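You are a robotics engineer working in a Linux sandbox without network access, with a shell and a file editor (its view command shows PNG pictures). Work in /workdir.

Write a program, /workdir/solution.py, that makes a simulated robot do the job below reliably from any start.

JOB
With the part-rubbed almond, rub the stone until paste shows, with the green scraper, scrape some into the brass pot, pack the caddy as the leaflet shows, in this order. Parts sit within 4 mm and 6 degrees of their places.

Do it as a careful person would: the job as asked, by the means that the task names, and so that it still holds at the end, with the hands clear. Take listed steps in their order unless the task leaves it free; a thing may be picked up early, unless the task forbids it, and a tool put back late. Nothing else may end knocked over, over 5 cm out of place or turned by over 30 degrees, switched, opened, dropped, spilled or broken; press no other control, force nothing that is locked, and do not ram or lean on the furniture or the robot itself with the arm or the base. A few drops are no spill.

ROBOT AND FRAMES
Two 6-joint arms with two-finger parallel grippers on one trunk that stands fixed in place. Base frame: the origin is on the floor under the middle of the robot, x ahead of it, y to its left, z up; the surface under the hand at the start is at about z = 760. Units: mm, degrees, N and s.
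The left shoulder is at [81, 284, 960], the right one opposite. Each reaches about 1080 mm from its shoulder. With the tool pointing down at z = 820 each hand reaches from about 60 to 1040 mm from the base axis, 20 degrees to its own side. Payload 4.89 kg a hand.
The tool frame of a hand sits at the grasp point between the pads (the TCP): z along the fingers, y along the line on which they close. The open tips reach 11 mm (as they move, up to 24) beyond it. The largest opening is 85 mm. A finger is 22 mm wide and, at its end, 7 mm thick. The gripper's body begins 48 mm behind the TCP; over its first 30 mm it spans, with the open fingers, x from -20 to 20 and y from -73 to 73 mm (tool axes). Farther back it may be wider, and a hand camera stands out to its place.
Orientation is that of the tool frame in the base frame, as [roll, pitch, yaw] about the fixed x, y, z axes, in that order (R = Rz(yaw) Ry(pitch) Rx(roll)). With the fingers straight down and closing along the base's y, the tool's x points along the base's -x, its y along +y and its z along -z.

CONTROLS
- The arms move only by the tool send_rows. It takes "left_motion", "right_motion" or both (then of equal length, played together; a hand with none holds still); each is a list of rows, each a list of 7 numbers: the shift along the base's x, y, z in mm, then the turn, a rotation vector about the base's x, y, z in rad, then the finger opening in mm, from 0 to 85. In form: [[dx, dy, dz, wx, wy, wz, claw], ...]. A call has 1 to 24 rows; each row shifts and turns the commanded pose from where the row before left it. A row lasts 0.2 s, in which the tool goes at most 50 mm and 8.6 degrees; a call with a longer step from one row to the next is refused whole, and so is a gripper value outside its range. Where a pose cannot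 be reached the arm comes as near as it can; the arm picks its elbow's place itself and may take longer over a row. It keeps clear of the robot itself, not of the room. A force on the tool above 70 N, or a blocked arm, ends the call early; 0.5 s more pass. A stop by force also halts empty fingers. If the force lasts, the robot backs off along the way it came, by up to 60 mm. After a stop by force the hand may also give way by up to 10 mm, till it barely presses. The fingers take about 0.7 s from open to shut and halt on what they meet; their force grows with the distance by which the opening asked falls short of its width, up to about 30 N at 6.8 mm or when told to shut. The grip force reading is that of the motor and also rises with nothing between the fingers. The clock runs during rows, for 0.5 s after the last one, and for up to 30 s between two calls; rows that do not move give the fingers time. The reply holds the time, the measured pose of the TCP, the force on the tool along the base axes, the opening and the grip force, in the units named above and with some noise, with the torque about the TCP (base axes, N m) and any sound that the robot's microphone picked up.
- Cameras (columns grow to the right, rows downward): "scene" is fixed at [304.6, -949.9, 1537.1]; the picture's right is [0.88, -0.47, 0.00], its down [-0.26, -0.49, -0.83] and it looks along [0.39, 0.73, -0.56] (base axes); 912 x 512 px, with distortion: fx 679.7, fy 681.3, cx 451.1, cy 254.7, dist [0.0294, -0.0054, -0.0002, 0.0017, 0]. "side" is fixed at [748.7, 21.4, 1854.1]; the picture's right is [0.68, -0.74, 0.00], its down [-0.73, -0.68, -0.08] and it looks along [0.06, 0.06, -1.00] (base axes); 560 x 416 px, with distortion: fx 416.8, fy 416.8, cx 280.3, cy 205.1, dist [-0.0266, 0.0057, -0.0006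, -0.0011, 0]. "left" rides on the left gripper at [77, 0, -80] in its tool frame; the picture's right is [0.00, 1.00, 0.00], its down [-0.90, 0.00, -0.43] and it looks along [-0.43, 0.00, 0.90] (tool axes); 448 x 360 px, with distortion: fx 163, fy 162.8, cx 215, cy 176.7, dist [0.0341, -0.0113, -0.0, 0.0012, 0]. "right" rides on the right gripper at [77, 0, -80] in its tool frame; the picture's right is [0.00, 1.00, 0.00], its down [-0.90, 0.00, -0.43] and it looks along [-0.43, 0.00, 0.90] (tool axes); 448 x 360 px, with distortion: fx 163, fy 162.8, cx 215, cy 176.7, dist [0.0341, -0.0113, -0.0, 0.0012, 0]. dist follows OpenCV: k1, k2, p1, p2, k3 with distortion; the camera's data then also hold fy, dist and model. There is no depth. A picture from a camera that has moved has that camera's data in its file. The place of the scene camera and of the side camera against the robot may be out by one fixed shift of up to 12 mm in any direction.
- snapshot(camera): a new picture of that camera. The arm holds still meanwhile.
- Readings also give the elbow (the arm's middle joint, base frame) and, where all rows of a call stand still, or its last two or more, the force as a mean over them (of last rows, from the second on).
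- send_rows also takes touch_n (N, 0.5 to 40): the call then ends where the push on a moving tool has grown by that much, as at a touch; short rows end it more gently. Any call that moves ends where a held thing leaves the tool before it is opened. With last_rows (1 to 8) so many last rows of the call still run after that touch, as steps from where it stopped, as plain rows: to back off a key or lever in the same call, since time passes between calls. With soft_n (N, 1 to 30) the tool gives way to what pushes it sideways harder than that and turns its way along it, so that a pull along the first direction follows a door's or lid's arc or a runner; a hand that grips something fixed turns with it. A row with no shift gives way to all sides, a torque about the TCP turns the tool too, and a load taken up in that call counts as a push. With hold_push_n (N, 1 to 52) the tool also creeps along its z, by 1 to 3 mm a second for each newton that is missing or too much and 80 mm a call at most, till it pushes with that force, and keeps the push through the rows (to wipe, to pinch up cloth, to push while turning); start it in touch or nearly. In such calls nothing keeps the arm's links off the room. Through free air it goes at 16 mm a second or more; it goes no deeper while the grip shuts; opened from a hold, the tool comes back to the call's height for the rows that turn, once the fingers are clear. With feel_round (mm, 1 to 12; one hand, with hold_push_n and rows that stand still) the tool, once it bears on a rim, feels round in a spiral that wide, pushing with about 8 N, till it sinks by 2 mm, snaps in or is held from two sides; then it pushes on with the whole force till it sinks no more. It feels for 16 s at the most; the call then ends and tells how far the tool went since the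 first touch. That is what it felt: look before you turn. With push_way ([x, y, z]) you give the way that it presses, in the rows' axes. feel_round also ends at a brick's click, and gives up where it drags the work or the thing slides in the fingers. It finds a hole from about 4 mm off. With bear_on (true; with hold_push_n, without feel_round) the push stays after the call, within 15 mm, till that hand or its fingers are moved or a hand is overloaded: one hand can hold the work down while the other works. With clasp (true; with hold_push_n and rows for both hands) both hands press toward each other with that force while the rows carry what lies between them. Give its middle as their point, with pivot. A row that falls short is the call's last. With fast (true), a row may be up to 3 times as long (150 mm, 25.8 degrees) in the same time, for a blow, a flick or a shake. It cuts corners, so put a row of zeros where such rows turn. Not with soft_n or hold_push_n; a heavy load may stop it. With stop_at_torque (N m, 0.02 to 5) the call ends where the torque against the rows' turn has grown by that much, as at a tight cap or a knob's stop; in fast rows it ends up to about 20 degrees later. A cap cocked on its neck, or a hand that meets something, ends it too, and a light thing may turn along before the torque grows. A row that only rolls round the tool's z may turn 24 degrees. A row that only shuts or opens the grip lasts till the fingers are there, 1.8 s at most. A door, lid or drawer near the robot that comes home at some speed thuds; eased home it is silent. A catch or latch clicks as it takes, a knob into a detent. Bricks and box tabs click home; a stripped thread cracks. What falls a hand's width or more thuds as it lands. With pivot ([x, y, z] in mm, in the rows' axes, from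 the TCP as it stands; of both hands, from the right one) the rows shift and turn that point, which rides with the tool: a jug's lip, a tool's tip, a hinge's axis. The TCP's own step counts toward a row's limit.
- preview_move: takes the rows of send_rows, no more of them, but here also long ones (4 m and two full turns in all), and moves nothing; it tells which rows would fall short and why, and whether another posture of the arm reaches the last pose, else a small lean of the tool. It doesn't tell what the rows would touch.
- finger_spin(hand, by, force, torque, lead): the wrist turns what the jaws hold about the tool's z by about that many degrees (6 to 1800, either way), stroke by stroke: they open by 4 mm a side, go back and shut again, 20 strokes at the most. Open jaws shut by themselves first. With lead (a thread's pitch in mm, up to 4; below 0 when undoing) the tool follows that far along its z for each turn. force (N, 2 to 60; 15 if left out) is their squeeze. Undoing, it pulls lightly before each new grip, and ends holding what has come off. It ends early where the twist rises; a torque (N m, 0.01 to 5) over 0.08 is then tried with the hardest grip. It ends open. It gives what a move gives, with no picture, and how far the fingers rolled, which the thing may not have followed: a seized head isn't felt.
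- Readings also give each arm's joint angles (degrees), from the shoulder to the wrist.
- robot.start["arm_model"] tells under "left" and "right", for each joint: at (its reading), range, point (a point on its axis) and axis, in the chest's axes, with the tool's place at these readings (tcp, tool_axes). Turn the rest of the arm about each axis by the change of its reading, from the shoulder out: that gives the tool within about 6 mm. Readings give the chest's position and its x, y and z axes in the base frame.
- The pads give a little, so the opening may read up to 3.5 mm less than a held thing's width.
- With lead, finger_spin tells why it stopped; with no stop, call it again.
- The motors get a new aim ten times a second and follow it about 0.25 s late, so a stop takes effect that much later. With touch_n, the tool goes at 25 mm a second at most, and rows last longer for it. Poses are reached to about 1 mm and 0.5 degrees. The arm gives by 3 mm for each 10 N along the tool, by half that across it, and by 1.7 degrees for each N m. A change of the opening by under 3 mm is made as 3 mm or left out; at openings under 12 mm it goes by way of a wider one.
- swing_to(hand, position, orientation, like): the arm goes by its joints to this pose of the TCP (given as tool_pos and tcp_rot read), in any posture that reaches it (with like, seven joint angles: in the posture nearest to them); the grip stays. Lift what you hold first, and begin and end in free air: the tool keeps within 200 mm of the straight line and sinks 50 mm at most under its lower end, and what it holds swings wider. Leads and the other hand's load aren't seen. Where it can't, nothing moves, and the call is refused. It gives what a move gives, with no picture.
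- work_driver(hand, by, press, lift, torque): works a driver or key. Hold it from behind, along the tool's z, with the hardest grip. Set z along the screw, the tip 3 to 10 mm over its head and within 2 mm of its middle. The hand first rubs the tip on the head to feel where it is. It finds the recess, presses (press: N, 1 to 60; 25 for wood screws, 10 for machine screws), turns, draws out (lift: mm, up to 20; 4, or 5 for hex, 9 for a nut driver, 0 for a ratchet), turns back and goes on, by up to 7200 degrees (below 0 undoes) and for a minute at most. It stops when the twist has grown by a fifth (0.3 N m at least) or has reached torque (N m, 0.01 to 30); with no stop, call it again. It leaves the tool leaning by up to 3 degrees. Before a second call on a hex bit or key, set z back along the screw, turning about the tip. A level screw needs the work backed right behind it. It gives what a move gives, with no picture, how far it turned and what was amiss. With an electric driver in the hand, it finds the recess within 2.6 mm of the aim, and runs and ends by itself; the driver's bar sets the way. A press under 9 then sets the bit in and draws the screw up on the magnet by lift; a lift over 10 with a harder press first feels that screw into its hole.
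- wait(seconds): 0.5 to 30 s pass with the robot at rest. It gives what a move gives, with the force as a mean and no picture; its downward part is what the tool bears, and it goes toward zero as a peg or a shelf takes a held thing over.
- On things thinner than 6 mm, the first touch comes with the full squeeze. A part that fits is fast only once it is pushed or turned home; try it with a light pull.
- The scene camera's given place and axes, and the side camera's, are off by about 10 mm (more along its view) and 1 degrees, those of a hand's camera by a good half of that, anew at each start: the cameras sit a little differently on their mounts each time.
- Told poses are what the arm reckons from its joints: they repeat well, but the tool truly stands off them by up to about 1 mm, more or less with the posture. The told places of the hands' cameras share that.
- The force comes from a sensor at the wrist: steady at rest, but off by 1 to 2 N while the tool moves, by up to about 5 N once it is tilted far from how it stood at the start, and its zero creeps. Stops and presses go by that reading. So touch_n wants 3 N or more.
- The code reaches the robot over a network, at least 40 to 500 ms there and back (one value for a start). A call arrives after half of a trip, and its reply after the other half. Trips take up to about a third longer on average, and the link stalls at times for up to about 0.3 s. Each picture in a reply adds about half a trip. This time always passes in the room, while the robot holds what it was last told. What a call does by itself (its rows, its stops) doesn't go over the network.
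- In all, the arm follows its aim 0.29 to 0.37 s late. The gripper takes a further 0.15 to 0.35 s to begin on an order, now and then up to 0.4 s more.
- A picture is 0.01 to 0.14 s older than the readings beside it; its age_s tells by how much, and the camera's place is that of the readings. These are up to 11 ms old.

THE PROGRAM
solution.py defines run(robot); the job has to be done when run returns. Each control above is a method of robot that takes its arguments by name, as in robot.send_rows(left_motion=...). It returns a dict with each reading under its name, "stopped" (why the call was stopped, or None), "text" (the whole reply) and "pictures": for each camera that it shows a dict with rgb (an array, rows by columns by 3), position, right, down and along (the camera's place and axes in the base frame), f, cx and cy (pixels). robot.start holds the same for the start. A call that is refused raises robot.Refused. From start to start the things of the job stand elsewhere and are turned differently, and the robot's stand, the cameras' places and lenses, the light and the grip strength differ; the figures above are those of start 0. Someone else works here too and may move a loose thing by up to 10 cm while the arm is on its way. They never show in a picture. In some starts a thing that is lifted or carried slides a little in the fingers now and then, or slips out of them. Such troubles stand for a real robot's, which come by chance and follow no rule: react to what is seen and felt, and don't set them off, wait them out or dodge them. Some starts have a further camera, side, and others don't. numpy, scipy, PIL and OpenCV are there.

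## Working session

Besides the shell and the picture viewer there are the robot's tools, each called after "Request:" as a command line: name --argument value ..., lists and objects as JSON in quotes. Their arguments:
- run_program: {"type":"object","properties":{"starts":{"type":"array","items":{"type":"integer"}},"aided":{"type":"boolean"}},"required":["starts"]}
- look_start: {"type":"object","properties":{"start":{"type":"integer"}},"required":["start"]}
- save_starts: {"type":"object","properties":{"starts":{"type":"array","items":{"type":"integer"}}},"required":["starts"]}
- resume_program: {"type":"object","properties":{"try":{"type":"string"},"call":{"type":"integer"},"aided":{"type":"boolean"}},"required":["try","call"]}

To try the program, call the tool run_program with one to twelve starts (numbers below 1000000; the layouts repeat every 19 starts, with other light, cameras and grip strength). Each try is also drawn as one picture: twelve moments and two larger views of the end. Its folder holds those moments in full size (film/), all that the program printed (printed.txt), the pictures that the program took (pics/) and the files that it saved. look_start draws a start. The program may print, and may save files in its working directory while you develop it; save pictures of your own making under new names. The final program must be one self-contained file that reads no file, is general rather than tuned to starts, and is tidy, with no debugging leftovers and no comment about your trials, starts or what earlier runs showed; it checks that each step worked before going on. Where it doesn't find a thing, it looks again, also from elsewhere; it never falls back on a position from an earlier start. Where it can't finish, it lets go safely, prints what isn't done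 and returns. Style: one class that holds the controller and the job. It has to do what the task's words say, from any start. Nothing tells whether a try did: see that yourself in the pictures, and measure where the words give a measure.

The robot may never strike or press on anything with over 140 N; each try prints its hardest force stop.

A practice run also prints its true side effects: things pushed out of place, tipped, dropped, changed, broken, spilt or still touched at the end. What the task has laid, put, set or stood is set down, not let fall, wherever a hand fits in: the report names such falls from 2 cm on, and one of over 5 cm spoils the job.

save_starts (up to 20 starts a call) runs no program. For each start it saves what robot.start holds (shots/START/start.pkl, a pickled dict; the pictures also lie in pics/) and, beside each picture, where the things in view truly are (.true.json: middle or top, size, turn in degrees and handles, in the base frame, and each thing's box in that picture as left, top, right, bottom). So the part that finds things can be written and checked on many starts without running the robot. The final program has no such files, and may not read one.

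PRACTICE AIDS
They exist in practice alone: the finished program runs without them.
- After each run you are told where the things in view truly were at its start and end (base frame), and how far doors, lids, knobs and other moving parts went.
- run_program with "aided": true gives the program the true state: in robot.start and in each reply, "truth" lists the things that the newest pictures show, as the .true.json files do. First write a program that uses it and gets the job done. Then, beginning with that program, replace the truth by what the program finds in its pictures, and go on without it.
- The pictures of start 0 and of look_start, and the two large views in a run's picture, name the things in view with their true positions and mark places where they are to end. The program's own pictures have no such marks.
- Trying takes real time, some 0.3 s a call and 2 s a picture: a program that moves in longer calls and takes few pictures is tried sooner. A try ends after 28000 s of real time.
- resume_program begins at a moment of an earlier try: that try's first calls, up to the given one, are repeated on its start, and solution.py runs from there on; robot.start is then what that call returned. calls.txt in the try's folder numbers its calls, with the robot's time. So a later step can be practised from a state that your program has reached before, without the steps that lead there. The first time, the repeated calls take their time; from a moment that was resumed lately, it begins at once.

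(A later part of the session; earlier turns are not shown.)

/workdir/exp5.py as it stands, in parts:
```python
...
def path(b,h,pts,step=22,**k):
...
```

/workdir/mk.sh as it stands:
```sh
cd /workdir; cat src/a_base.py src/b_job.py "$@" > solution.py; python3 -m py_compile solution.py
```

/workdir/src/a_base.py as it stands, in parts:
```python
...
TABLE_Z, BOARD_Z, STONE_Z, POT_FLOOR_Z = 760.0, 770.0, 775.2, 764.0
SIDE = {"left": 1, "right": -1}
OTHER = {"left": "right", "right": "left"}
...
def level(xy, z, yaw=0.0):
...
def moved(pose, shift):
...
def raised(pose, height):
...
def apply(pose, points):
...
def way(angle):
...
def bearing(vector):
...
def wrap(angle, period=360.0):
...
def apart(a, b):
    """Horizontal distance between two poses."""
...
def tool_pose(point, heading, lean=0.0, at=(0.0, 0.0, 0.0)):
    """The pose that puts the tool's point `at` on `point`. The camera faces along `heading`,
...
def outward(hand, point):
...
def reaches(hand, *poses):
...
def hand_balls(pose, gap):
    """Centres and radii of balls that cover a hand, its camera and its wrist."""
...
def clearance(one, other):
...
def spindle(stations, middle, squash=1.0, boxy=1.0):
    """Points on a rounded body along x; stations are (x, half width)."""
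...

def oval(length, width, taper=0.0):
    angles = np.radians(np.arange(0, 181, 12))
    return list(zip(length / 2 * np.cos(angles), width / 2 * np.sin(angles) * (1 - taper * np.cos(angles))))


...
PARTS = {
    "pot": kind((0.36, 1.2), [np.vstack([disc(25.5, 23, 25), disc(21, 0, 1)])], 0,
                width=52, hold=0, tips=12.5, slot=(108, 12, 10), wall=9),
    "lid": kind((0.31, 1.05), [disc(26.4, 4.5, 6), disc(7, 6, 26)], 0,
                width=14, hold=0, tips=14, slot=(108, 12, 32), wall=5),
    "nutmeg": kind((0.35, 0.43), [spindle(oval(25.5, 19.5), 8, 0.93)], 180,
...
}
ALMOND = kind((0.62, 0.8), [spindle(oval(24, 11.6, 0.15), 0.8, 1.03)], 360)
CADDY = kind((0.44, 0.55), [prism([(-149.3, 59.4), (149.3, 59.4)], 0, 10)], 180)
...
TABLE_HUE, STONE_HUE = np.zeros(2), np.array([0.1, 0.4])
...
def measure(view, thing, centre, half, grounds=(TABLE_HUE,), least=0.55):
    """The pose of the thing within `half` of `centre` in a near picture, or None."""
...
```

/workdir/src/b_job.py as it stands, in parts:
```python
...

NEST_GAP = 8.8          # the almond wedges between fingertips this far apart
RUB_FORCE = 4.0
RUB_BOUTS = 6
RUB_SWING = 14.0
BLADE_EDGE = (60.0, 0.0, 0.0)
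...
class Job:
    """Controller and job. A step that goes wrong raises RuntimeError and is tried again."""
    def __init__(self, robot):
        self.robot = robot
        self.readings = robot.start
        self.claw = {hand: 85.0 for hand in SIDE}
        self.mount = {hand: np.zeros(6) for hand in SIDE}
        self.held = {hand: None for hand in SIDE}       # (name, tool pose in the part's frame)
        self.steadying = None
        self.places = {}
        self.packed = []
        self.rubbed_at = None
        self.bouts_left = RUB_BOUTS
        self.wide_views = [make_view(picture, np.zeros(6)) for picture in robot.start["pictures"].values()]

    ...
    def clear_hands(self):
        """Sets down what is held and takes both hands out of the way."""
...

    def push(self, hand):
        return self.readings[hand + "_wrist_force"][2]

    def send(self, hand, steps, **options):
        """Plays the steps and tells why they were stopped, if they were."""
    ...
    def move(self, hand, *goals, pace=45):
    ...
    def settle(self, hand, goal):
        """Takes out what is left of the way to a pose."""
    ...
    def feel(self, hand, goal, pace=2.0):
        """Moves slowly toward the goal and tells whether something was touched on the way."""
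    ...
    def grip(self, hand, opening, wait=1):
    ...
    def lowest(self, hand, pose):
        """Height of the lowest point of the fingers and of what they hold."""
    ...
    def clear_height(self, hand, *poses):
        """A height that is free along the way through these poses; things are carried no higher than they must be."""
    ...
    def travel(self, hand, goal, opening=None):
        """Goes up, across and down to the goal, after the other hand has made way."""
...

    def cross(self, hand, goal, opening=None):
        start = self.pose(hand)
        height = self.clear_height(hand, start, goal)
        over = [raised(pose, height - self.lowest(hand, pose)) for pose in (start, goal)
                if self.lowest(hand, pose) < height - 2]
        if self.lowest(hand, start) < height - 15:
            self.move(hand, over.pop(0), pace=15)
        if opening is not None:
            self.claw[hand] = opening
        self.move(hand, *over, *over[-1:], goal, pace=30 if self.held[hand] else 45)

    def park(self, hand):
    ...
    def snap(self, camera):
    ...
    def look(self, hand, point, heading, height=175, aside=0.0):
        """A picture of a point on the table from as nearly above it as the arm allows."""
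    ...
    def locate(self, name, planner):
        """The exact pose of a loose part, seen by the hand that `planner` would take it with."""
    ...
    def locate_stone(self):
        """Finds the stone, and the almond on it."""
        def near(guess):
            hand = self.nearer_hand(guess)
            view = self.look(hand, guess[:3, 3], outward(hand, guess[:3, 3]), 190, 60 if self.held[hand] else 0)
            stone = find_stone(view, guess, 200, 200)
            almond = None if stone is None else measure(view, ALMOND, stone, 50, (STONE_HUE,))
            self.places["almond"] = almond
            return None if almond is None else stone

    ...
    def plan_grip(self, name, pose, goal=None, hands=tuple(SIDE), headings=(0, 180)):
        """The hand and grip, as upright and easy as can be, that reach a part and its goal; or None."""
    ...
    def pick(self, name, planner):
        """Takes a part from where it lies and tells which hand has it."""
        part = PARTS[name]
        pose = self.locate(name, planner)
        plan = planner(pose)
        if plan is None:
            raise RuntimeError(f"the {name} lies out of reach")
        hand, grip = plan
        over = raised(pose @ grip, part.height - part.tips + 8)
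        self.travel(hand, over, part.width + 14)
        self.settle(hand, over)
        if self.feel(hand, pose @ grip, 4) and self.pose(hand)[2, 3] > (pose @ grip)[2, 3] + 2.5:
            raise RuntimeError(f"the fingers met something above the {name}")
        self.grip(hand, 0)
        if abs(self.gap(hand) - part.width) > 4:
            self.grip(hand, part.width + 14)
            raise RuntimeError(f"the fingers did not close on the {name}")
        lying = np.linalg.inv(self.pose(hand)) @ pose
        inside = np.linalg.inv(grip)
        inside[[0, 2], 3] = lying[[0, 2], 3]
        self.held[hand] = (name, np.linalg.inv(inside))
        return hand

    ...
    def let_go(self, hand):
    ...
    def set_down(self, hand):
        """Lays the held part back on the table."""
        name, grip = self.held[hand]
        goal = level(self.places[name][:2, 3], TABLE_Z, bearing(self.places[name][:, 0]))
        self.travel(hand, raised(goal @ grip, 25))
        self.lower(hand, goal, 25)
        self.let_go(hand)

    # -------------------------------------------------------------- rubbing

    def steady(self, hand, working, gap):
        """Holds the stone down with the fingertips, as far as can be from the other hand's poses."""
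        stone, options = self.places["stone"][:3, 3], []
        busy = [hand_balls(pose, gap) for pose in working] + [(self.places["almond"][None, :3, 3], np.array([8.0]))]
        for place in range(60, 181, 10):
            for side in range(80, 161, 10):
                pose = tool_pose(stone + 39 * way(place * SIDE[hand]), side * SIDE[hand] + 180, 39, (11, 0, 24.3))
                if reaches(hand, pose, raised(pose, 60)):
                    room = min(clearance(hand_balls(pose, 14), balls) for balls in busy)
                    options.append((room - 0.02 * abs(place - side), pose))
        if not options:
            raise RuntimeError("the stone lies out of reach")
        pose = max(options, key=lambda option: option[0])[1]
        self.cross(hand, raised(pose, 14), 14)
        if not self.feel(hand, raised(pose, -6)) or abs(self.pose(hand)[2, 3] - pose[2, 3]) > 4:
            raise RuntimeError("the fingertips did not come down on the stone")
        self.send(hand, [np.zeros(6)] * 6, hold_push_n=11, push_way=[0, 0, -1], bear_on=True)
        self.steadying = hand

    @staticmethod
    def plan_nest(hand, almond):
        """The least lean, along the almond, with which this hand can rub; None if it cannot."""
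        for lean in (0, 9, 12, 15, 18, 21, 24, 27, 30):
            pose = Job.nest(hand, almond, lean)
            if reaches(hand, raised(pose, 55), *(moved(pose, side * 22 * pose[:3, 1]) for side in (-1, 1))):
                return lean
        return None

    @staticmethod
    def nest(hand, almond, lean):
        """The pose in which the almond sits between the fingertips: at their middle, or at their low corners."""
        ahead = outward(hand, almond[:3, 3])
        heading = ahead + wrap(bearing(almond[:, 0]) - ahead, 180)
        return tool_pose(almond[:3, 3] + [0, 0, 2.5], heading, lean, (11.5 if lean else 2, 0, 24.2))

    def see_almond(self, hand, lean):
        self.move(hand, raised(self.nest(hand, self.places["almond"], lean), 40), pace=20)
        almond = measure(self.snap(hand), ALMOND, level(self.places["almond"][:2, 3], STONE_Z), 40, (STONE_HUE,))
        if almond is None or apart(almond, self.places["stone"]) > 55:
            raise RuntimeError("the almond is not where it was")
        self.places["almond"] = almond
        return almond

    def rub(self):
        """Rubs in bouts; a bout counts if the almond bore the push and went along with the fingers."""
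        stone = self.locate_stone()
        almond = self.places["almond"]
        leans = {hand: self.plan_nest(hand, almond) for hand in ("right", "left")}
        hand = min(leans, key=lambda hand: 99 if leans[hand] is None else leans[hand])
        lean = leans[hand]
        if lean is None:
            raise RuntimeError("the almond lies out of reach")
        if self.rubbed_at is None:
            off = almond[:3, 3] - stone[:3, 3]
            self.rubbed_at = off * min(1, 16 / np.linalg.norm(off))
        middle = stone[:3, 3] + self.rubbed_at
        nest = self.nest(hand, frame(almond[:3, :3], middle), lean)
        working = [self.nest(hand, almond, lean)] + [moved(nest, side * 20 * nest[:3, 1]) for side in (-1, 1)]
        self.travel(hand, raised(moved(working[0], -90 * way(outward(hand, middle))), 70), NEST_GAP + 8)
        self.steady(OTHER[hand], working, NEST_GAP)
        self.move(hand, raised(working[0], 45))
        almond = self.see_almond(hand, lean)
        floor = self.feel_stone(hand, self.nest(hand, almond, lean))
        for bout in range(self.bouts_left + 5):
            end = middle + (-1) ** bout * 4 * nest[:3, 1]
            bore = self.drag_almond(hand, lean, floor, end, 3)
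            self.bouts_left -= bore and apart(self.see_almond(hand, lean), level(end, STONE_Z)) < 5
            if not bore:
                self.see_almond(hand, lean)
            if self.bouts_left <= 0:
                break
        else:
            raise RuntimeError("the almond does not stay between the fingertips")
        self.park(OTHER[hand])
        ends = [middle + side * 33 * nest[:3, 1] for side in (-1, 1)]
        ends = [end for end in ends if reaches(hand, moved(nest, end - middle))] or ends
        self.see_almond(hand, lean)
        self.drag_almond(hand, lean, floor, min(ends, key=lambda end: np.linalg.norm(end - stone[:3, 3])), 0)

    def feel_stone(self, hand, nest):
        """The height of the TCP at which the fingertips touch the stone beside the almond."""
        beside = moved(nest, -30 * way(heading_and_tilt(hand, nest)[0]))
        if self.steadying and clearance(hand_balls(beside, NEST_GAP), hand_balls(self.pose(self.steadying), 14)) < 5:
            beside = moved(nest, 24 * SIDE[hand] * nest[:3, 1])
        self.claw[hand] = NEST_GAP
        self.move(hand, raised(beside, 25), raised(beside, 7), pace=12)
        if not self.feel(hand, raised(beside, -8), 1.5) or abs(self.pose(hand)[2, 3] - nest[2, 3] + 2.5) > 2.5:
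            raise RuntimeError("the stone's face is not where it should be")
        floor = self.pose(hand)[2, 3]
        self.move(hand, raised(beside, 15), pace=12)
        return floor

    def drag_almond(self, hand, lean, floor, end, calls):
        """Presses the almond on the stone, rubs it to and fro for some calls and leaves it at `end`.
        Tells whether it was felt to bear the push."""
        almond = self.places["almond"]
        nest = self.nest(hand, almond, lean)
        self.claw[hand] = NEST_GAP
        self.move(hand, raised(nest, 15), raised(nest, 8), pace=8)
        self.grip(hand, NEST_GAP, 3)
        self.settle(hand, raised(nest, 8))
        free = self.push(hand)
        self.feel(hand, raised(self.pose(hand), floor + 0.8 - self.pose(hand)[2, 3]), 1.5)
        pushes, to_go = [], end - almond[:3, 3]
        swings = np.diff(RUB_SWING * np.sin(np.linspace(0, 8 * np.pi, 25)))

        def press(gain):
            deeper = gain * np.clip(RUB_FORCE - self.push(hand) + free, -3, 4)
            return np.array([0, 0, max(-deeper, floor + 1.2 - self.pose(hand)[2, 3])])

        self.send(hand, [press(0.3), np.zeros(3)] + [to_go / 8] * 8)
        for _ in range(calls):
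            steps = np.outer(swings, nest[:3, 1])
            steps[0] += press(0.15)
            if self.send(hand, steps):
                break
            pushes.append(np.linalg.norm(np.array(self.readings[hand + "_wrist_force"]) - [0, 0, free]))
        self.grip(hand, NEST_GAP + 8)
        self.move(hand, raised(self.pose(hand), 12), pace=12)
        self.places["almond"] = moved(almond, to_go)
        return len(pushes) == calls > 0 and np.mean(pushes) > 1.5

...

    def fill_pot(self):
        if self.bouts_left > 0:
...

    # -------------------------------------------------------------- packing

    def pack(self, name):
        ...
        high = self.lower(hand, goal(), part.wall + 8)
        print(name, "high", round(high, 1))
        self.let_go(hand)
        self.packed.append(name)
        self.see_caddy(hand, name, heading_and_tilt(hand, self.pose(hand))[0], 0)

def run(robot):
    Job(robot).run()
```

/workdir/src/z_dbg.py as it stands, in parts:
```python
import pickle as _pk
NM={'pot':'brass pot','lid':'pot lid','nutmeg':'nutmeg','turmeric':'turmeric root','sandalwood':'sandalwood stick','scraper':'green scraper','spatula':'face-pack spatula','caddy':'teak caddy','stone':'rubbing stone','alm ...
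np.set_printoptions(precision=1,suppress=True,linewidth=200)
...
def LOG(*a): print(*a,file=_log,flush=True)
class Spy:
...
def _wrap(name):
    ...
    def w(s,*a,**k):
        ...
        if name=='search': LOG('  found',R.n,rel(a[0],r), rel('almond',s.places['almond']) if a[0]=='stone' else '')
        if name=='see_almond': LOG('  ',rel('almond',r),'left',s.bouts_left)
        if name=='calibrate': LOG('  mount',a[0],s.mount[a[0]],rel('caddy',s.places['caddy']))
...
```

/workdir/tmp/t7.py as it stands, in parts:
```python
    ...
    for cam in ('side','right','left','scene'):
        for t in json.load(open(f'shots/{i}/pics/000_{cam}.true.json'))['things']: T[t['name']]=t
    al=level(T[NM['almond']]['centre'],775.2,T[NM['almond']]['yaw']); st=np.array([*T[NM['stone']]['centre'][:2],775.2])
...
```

```bash
cd /workdir && python3 - <<'E'
a=open('src/a_base.py').read()
a=a.replace('[spindle(oval(24, 11.6, 0.15), 0.8, 1.03)], 360)','[spindle(oval(23.3, 11.4), 3.5, 0.6)], 180)')
a=a.replace('''def oval(length, width, taper=0.0):''','''def oval(length, width):''').replace(''' * np.sin(angles) * (1 - taper * np.cos(angles))))''',''' * np.sin(angles)))''')
open('src/a_base.py','w').write(a)
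b=open('src/b_job.py').read()
i=b.index('    # -------------------------------------------------------------- rubbing'); j=b.index('    # -------------------------------------------------------------- packing')
new='''    # -------------------------------------------------------------- rubbing

    def patch(self):
        """The middle of the part of the stone that is rubbed."""
        return self.places["stone"][:3, 3] + [-5, 0, 0]

    def steady(self, hand, working, gap):
        """Holds the stone down with the fingertips, as far as can be from the other hand's poses."""
        stone, options = self.places["stone"][:3, 3], []
        busy = [hand_balls(pose, gap) for pose in working] + [(self.places["almond"][None, :3, 3], np.array([8.0]))]
        for place in range(60, 181, 10):
            for side in range(80, 161, 10):
                pose = tool_pose(stone + 41 * way(place * SIDE[hand]), side * SIDE[hand] + 180, 41, (11, 0, 24.3))
                if reaches(hand, pose, raised(pose, 50)):
                    room = min(clearance(hand_balls(pose, 14), balls) for balls in busy)
                    options.append((room - 0.02 * abs(place - side), pose))
        if not options:
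            raise RuntimeError("the stone lies out of reach")
        pose = max(options, key=lambda option: option[0])[1]
        self.cross(hand, raised(pose, 12), 14)
        if not self.feel(hand, raised(pose, -6), 3) or abs(self.pose(hand)[2, 3] - pose[2, 3]) > 4:
            raise RuntimeError("the fingertips did not come down on the stone")
        self.send(hand, [np.zeros(6)] * 6, hold_push_n=11, push_way=[0, 0, -1], bear_on=True)
        self.steadying = hand

    @staticmethod
    def nest(hand, almond, lean):
        """The pose in which the almond sits between the fingertips: at their middle, or at their low corners."""
        ahead = outward(hand, almond[:3, 3])
        heading = ahead + wrap(bearing(almond[:, 0]) - ahead, 180)
        return tool_pose(almond[:3, 3] + [0, 0, 2.5], heading, lean, (11 if lean else 1, 0, 24.2))

    def least_lean(self, hand, *almonds):
        """The least lean with which this hand can rub the almond at these poses."""
        for lean in (0, 9, 12, 15, 18, 21, 24, 27, 30, 33):
            poses = [self.nest(hand, almond, lean) for almond in almonds]
            if all(reaches(hand, raised(pose, 40), *(moved(pose, side * 14 * pose[:3, 1]) for side in (-1, 1)))
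                   for pose in poses):
                return lean
        return np.inf

    def see_almond(self, hand, lean):
        self.cross(hand, raised(self.nest(hand, self.places["almond"], lean), 40), NEST_GAP + 8, TABLE_Z + 25)
        almond = measure(self.snap(hand), ALMOND, level(self.places["almond"][:2, 3], STONE_Z), 40, (STONE_HUE,))
        if almond is None or apart(almond, self.places["stone"]) > 58:
            raise RuntimeError("the almond is not where it was")
        self.places["almond"] = almond
        return almond

    def rub(self):
        """Brings the almond to the middle of the stone, rubs it there and leaves it aside."""
        self.locate_stone()
        work = {hand: level(self.patch(), STONE_Z, outward(hand, self.patch()) - 10 * SIDE[hand]) for hand in SIDE}
        leans = {hand: self.least_lean(hand, self.places["almond"], work[hand]) for hand in ("right", "left")}
        hand = min(leans, key=leans.get)
        lean, work = leans[hand], work[hand]
        if lean == np.inf:
            raise RuntimeError("the almond lies out of reach")
        self.travel(hand, raised(self.nest(hand, self.places["almond"], lean), 40), NEST_GAP + 8)
        face = self.feel_stone(hand, self.nest(hand, self.see_almond(hand, lean), lean))
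        self.shift_almond(hand, face, work)
        lean = self.least_lean(hand, self.places["almond"], work)
        nest = self.nest(hand, work, lean)
        self.move(hand, raised(moved(nest, -80 * way(outward(hand, work[:3, 3]))), 70))
        self.steady(OTHER[hand], [moved(nest, side * RUB_SWING * nest[:3, 1]) for side in (-1, 1)], NEST_GAP)
        self.see_almond(hand, lean)
        for _ in range(self.rubs_left):
            rubbed = self.drag_almond(hand, lean, face, work, min(self.rubs_left, 6))
            if apart(self.see_almond(hand, lean), work) < 8:
                self.rubs_left -= rubbed
            if self.rubs_left <= 0:
                break
        else:
            raise RuntimeError("the almond does not stay between the fingertips")
        self.park(OTHER[hand])
        self.shift_almond(hand, face, moved(work, -37 * nest[:3, 1]))

    def feel_stone(self, hand, nest):
        """The height at which the fingertips touch the stone beside the almond."""
        middle = self.places["stone"][:3, 3]
        beside = min((moved(nest, side * 26 * nest[:3, 1]) for side in (-1, 1)),
                     key=lambda pose: np.linalg.norm(pose[:3, 3] - middle) + 99 * (not reaches(hand, pose)))
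        self.claw[hand] = NEST_GAP + 4
        self.move(hand, raised(beside, 25), raised(beside, 6), pace=15)
        if not self.feel(hand, raised(beside, -8), 1.5) or abs(self.pose(hand)[2, 3] - nest[2, 3] + 2.5) > 2.5:
            raise RuntimeError("the stone's face is not where it should be")
        face = self.lowest(hand, self.pose(hand))
        self.move(hand, raised(beside, 15))
        return face

    def shift_almond(self, hand, face, goal):
        for _ in range(3):
            lean = min(self.least_lean(hand, self.places["almond"], goal), 33)
            self.drag_almond(hand, lean, face, goal, 0)
            if apart(self.see_almond(hand, lean), goal) < 7:
                return
        raise RuntimeError("the almond does not go along with the fingertips")

    def drag_almond(self, hand, lean, face, goal, rubs):
        """Presses the almond on the stone, takes it to the goal and there rubs it to and fro so many times
        four. Tells how many of these times it was felt to bear the push."""
        start, end = self.nest(hand, self.places["almond"], lean), self.nest(hand, goal, lean)
        self.claw[hand] = NEST_GAP
        self.move(hand, raised(start, 15), *[raised(start, 7)] * 4, pace=12)
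        self.settle(hand, raised(start, 7))
        free = self.force(hand)
        self.feel(hand, raised(self.pose(hand), face + 0.8 - self.lowest(hand, self.pose(hand))), 1.5)

        def pressed(pose, gain):
            """The pose at the height that gives the rubbing force; the fingertips stay off the stone."""
            deeper = gain * np.clip(RUB_FORCE - (self.force(hand) - free)[2], -3, 4)
            height = max(self.lowest(hand, self.pose(hand)) - deeper, face + 1.2)
            return raised(pose, height - self.lowest(hand, pose))

        self.move(hand, pressed(start, 0.3), pressed(end, 0.3), pace=5)
        rubbed = 0
        for count in range(rubs):
            steps = np.outer(np.diff(RUB_SWING * np.sin(np.linspace(0, 8 * np.pi, 25))), end[:3, 1])
            steps[0] += (pressed(end, 0.2) - self.pose(hand))[:3, 3]
            if not self.send(hand, steps) and np.linalg.norm(self.force(hand) - free) > 1.8:
                rubbed += 1
            if rubbed < count:
                break
        self.grip(hand, NEST_GAP + 8)
        self.move(hand, raised(self.pose(hand), 12))
        self.places["almond"] = goal
        return rubbed

    # -------------------------------------------------------------- scraping

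    def fill_pot(self):
        if self.rubs_left > 0:
            self.rub()
        self.locate("pot", lambda pose: self.plan_grip("pot", pose, hands=("right",)))
        hand = self.pick("scraper", lambda pose: self.plan_grip("scraper", pose, hands=("right",), headings=(180,)))
        for _ in range(2):
            self.scrape(hand, (0, -13, 13))
            self.wipe_into_pot(hand)
        self.look(hand, self.places["pot"][:3, 3], 0, 175, 45)
        self.set_down(hand)

    def blade_pose(self, hand, point, heading, slope):
        """The pose that sets the blade's edge on a point, the handle rising by `slope` toward `heading`."""
        inside = np.linalg.inv(self.held[hand][1])
        return tool_pose(point, heading, slope - np.degrees(np.arcsin(inside[2, 0])), apply(inside, BLADE_EDGE))

    def scrape(self, hand, lanes):
        """Pushes the blade's edge over the rubbed patch, lane by lane, keeping clear of the almond."""
        self.locate_stone()
        middle, almond = self.patch(), self.places["almond"]
        heading = outward(hand, middle)
        ahead, across = way(heading), way(heading + 90)
        slope = next((slope for slope in (38, 44, 50) if
                      reaches(hand, raised(self.blade_pose(hand, middle + 22 * ahead, heading, slope), 10))), 55)
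        body = apply(almond, ALMOND.solids[0]) - middle
        strokes = []
        for lane in lanes:
            in_lane = (body @ ahead)[np.abs(body @ across - lane) < 13]
            first, last = min([22, *(in_lane[in_lane > 0] - 7)]), max([-24, *(in_lane[in_lane <= 0] + 4)])
            poses = [self.blade_pose(hand, middle + lane * across + run * ahead, heading, slope)
                     for run in np.arange(first, last, -2)]
            poses = [pose for pose in poses if reaches(hand, pose)]
            if len(poses) > 5:
                strokes.append((poses[0], poses[-1]))
        if not strokes:
            raise RuntimeError("the blade cannot get at the rubbed patch")
        self.travel(hand, raised(moved(strokes[0][0], -90 * ahead), 60))
        self.steady(OTHER[hand], [pose for stroke in strokes for pose in stroke], PARTS["scraper"].width)
        lifted = []
        for first, last in strokes:
            self.move(hand, *lifted, raised(first, 18), raised(first, 9), pace=25)
            if not self.feel(hand, raised(first, -12)):
                raise RuntimeError("the blade did not meet the stone")
            self.send(hand, [[0, 0, -0.6]] + [(last - first)[:3, 3] / 10] * 10 + [np.zeros(3)])
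            lifted = [raised(last, 18)]
        self.move(hand, raised(self.pose(hand), 40), pace=15)
        self.park(OTHER[hand])

    def wipe_into_pot(self, hand):
        """Draws the blade's edge backward over the pot's floor."""
        pot = self.locate("pot", lambda pose: (hand, tool_pose(np.zeros(3), 0)))
        heading = outward(hand, pot[:3, 3]) - 15
        ahead = way(heading)
        floor = np.array([pot[0, 3], pot[1, 3], POT_FLOOR_Z])
        start = self.blade_pose(hand, floor - 12 * ahead, heading, 58)
        self.travel(hand, raised(start, 34))
        if not self.feel(hand, raised(start, -10), 2.5) or abs(self.pose(hand)[2, 3] - start[2, 3]) > 9:
            raise RuntimeError("the blade did not meet the pot's floor")
        up, still = np.array([0, 0, 2.5]), np.zeros(3)
        stroke = [still] + [2.4 * ahead] * 5 + [still, 2 * up, -12 * ahead, still, -up, -up]
        self.send(hand, [-0.3 * up] + (stroke * 6)[1:-2])
        self.move(hand, raised(start, 42), pace=15)

'''
b=b[:i]+new+b[j:]
b=b.replace('NEST_GAP = 8.8','NEST_GAP = 8.5').replace('RUB_FORCE = 4.0\nRUB_BOUTS = 6\nRUB_SWING = 14.0','RUB_FORCE = 4.5\nRUBS = 12\nRUB_SWING = 15.0')
b=b.replace('        self.rubbed_at = None\n        self.bouts_left = RUB_BOUTS\n','        self.rubs_left = RUBS\n')
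b=b.replace('''    def push(self, hand):
        return self.readings[hand + "_wrist_force"][2]''','''    def force(self, hand):
        return np.array(self.readings[hand + "_wrist_force"])''')
b=b.replace('''    def cross(self, hand, goal, opening=None):
        start = self.pose(hand)
        height = self.clear_height(hand, start, goal)''','''    def cross(self, hand, goal, opening=None, height=None):
        start = self.pose(hand)
        height = height or self.clear_height(hand, start, goal)''')
b=b.replace('190, 60 if self.held[hand] else 0)','190, 85 if self.held[hand] else 0)')
b=b.replace('''        self.settle(hand, over)
''','''        self.settle(hand, over)
        self.snap(hand)
''')
b=b.replace('''        print(name, "high", round(high, 1))
        self.let_go(hand)
''','''        self.let_go(hand)
        self.snap(hand)
''')
open('src/b_job.py','w').write(b)
d=open('src/z_dbg.py').read()
d=d.replace('s.bouts_left','s.rubs_left')
import json
C={}
for i in range(19):
    for t in json.load(open(f'shots/{i}/pics/000_scene.true.json'))['things']:
        if t['name']=='teak caddy': C[i]=t['centre'][:2]
d=d[:d.index('def run(robot)')]+f'CADS={C}\n'+'''def run(robot):
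    spy=Spy(robot); spy.job=job=Job(spy)
    if 'teak caddy' not in spy.T: return job.run()
    lay=min(CADS,key=lambda i:np.linalg.norm(np.array(CADS[i])-spy.T['teak caddy']['centre'][:2])); mode=PLAN.get(lay,PLAN.get('*')); LOG('layout',lay,mode)
    if mode=='all': return job.run()
    steps=[job.survey]
    if mode=='pack': steps+=[lambda n=n:job.pack(n) for n in PARTS]
    else: job.rubs_left=mode; steps+=[job.rub,job.fill_pot]
    fails=0
    for st in steps:
        for _ in range(2):
            if spy.clock>LIMIT: break
            try: st(); break
            except (RuntimeError,robot.Refused) as e:
                print('trouble',spy.n,e); job.clear_hands()
    job.clear_hands()
'''
open('src/z_dbg.py','w').write(d)
E
echo "PLAN={1:12,7:6,14:3,3:6,'*':'pack'}; LIMIT=380" > src/z_plan.py; sh mk.sh src/z_dbg.py src/z_plan.py
cat > tmp/t3.py <<'E'
import sys,json,pickle; sys.path.insert(0,'.')
from solution import *
class Stop(Exception): pass
for i in range(19):
    T={}
    for cam in ('side','right','left','scene'):
        for t in json.load(open(f'shots/{i}/pics/000_{cam}.true.json'))['things']: T[t['name']]=t
    j=Job.__new__(Job); j.places={n:level(T[m]['centre'],775.2 if n in('stone','almond') else 760,T[m]['yaw']) for n,m in NM.items()}; j.held={'left':None,'right':None}
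    j.robot=SimpleNamespace(n=0,clock=0,T={}); j.pose=lambda h:np.eye(4)
    al=j.places['almond']; st=j.places['stone']
    work = {hand: level(j.patch(), STONE_Z, outward(hand, j.patch()) - 10 * SIDE[hand]) for hand in SIDE}
    le={h:j.least_lean(h,al,work[h]) for h in('right','left')}; h=min(le,key=le.get); l2=j.least_lean(h,work[h]); n=j.nest(h,work[h],l2); j.places['almond']=work[h]
    out=[]
    def cross(hand,p,o): out.append(raised(p,-12)); raise Stop
    j.cross=cross; W=[moved(n,s*15*n[:3,1]) for s in(-1,1)]
    def rep(W,g): p=out[-1]; return 'pl%.0f sd%.0f room %.0f'%(bearing(apply(p,[11,0,24.3])-st[:3,3]),bearing(-p[:3,2]),min(clearance(hand_balls(p,14),hand_balls(w,g)) for w in W))
    try: j.steady(OTHER[h],W,9)
    except Stop: pass
    s=f'{i} {h[0]}{le[h]}/{l2} {rep(W,9)} |'
    hand,g=j.plan_grip('scraper',j.places['scraper'],hands=('right',),headings=(180,)); j.held['right']=('scraper',g); s+=' a%.0f'%np.degrees(np.arcsin(np.linalg.inv(g)[2,0]))
    j.locate_stone=lambda:st; j.travel=lambda *a:None; j.places['almond']=moved(work[h],-37*n[:3,1])
    def steady(hand,W,g):
        global s
        s+=' sl%.0f '%np.degrees(np.arccos(-W[0][2,2]))+str([(round((apply(p@np.linalg.inv(j.held['right'][1]),BLADE_EDGE)-j.patch())@way(outward('right',j.patch())))) for p in W])
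        try: Job.steady(j,hand,W,g)
        finally: s+=rep(W,14)
    j.steady=steady
    try: j.scrape('right',(0,-13,13))
    except Stop: pass
    print(s,(j.places['almond']-st)[:2,3])
E
python3 tmp/t3.py
```

```text
0 l15/12 pl-130 sd-130 room -4 | a8 sl47 [20, -22, 20, -20, 20, -22]pl110 sd100 room 7 [-23.8 -31.9]
1 l24/24 pl-100 sd-100 room -3 | a-0 sl50 [22, -22, 22, -20, 22, -22]pl100 sd100 room 3 [-25.7 -30.7]
2 r0/0 pl60 sd80 room 6 | a-0 sl38 [22, -22, 22, -22, 22, -22]pl120 sd120 room 1 [ 17.4 -29.4]
3 r0/0 pl80 sd80 room 2 | a-0 sl38 [22, -22, 22, -22, 22, -22]pl120 sd110 room 1 [ 15.2 -31. ]
4 r9/9 pl60 sd80 room 3 | a-0 sl38 [22, -22, 22, -22, 22, -22]pl120 sd120 room 2 [ 17.6 -29.3]
5 r0/0 pl120 sd110 room -3 | a-0 sl38 [22, -22, 22, -22, 22, -22]pl110 sd110 room 2 [ 11.7 -33. ]
6 r0/0 pl120 sd120 room -3 | a-0 sl38 [22, -22, 22, -22, 22, -22]pl110 sd100 room 2 [  9.6 -34. ]
7 r0/0 pl120 sd120 room -3 | a-0 sl38 [22, -22, 22, -22, 22, -22]pl120 sd110 room -3 [  9.1 -34.2]
8 l18/15 pl-70 sd-100 room -2 | a-0 sl38 [22, -22, 22, -20, 22, -22]pl120 sd120 room 1 [-26.3 -30.3]
9 l18/18 pl-60 sd-90 room 2 | a-0 sl38 [22, -22, 22, -20, 22, -22]pl110 sd120 room 0 [-27.7 -29.2]
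10 r0/0 pl70 sd80 room 2 | a-0 sl38 [22, -22, 22, -22, 22, -22]pl120 sd110 room 2 [ 14.1 -31.7]
11 l0/0 pl-60 sd-80 room 4 | a-0 sl38 [22, -22, 22, -22, 22, -22]pl130 sd120 room 1 [-26.3 -30.3]
12 r0/0 pl80 sd80 room -1 | a-0 sl38 [22, -22, 22, -22, 22, -22]pl110 sd110 room 2 [ 11.3 -33.2]
13 r0/0 pl110 sd80 room -2 | a-0 sl38 [22, -22, 22, -22, 22, -22]pl120 sd110 room 2 [ 13.9 -31.8]
14 l24/18 pl-60 sd-90 room 2 | a-0 sl38 [22, -22, 22, -20, 22, -22]pl110 sd120 room 1 [-27.2 -29.6]
15 r0/0 pl60 sd80 room 5 | a-0 sl38 [22, -22, 22, -22, 22, -22]pl120 sd120 room 1 [ 16.6 -30. ]
16 l21/18 pl-60 sd-100 room 2 | a-0 sl38 [22, -22, 22, -20, 22, -22]pl110 sd120 room 0 [-27.2 -29.6]
17 r0/0 pl80 sd80 room -1 | a16 sl22 [22, -22, 22, -22, 22, -22]pl140 sd140 room 8 [ 12.2 -32.8]
18 r0/0 pl120 sd110 room -3 | a-0 sl38 [22, -22, 22, -22, 22, -22]pl110 sd110 room 2 [ 12.5 -32.6]
```

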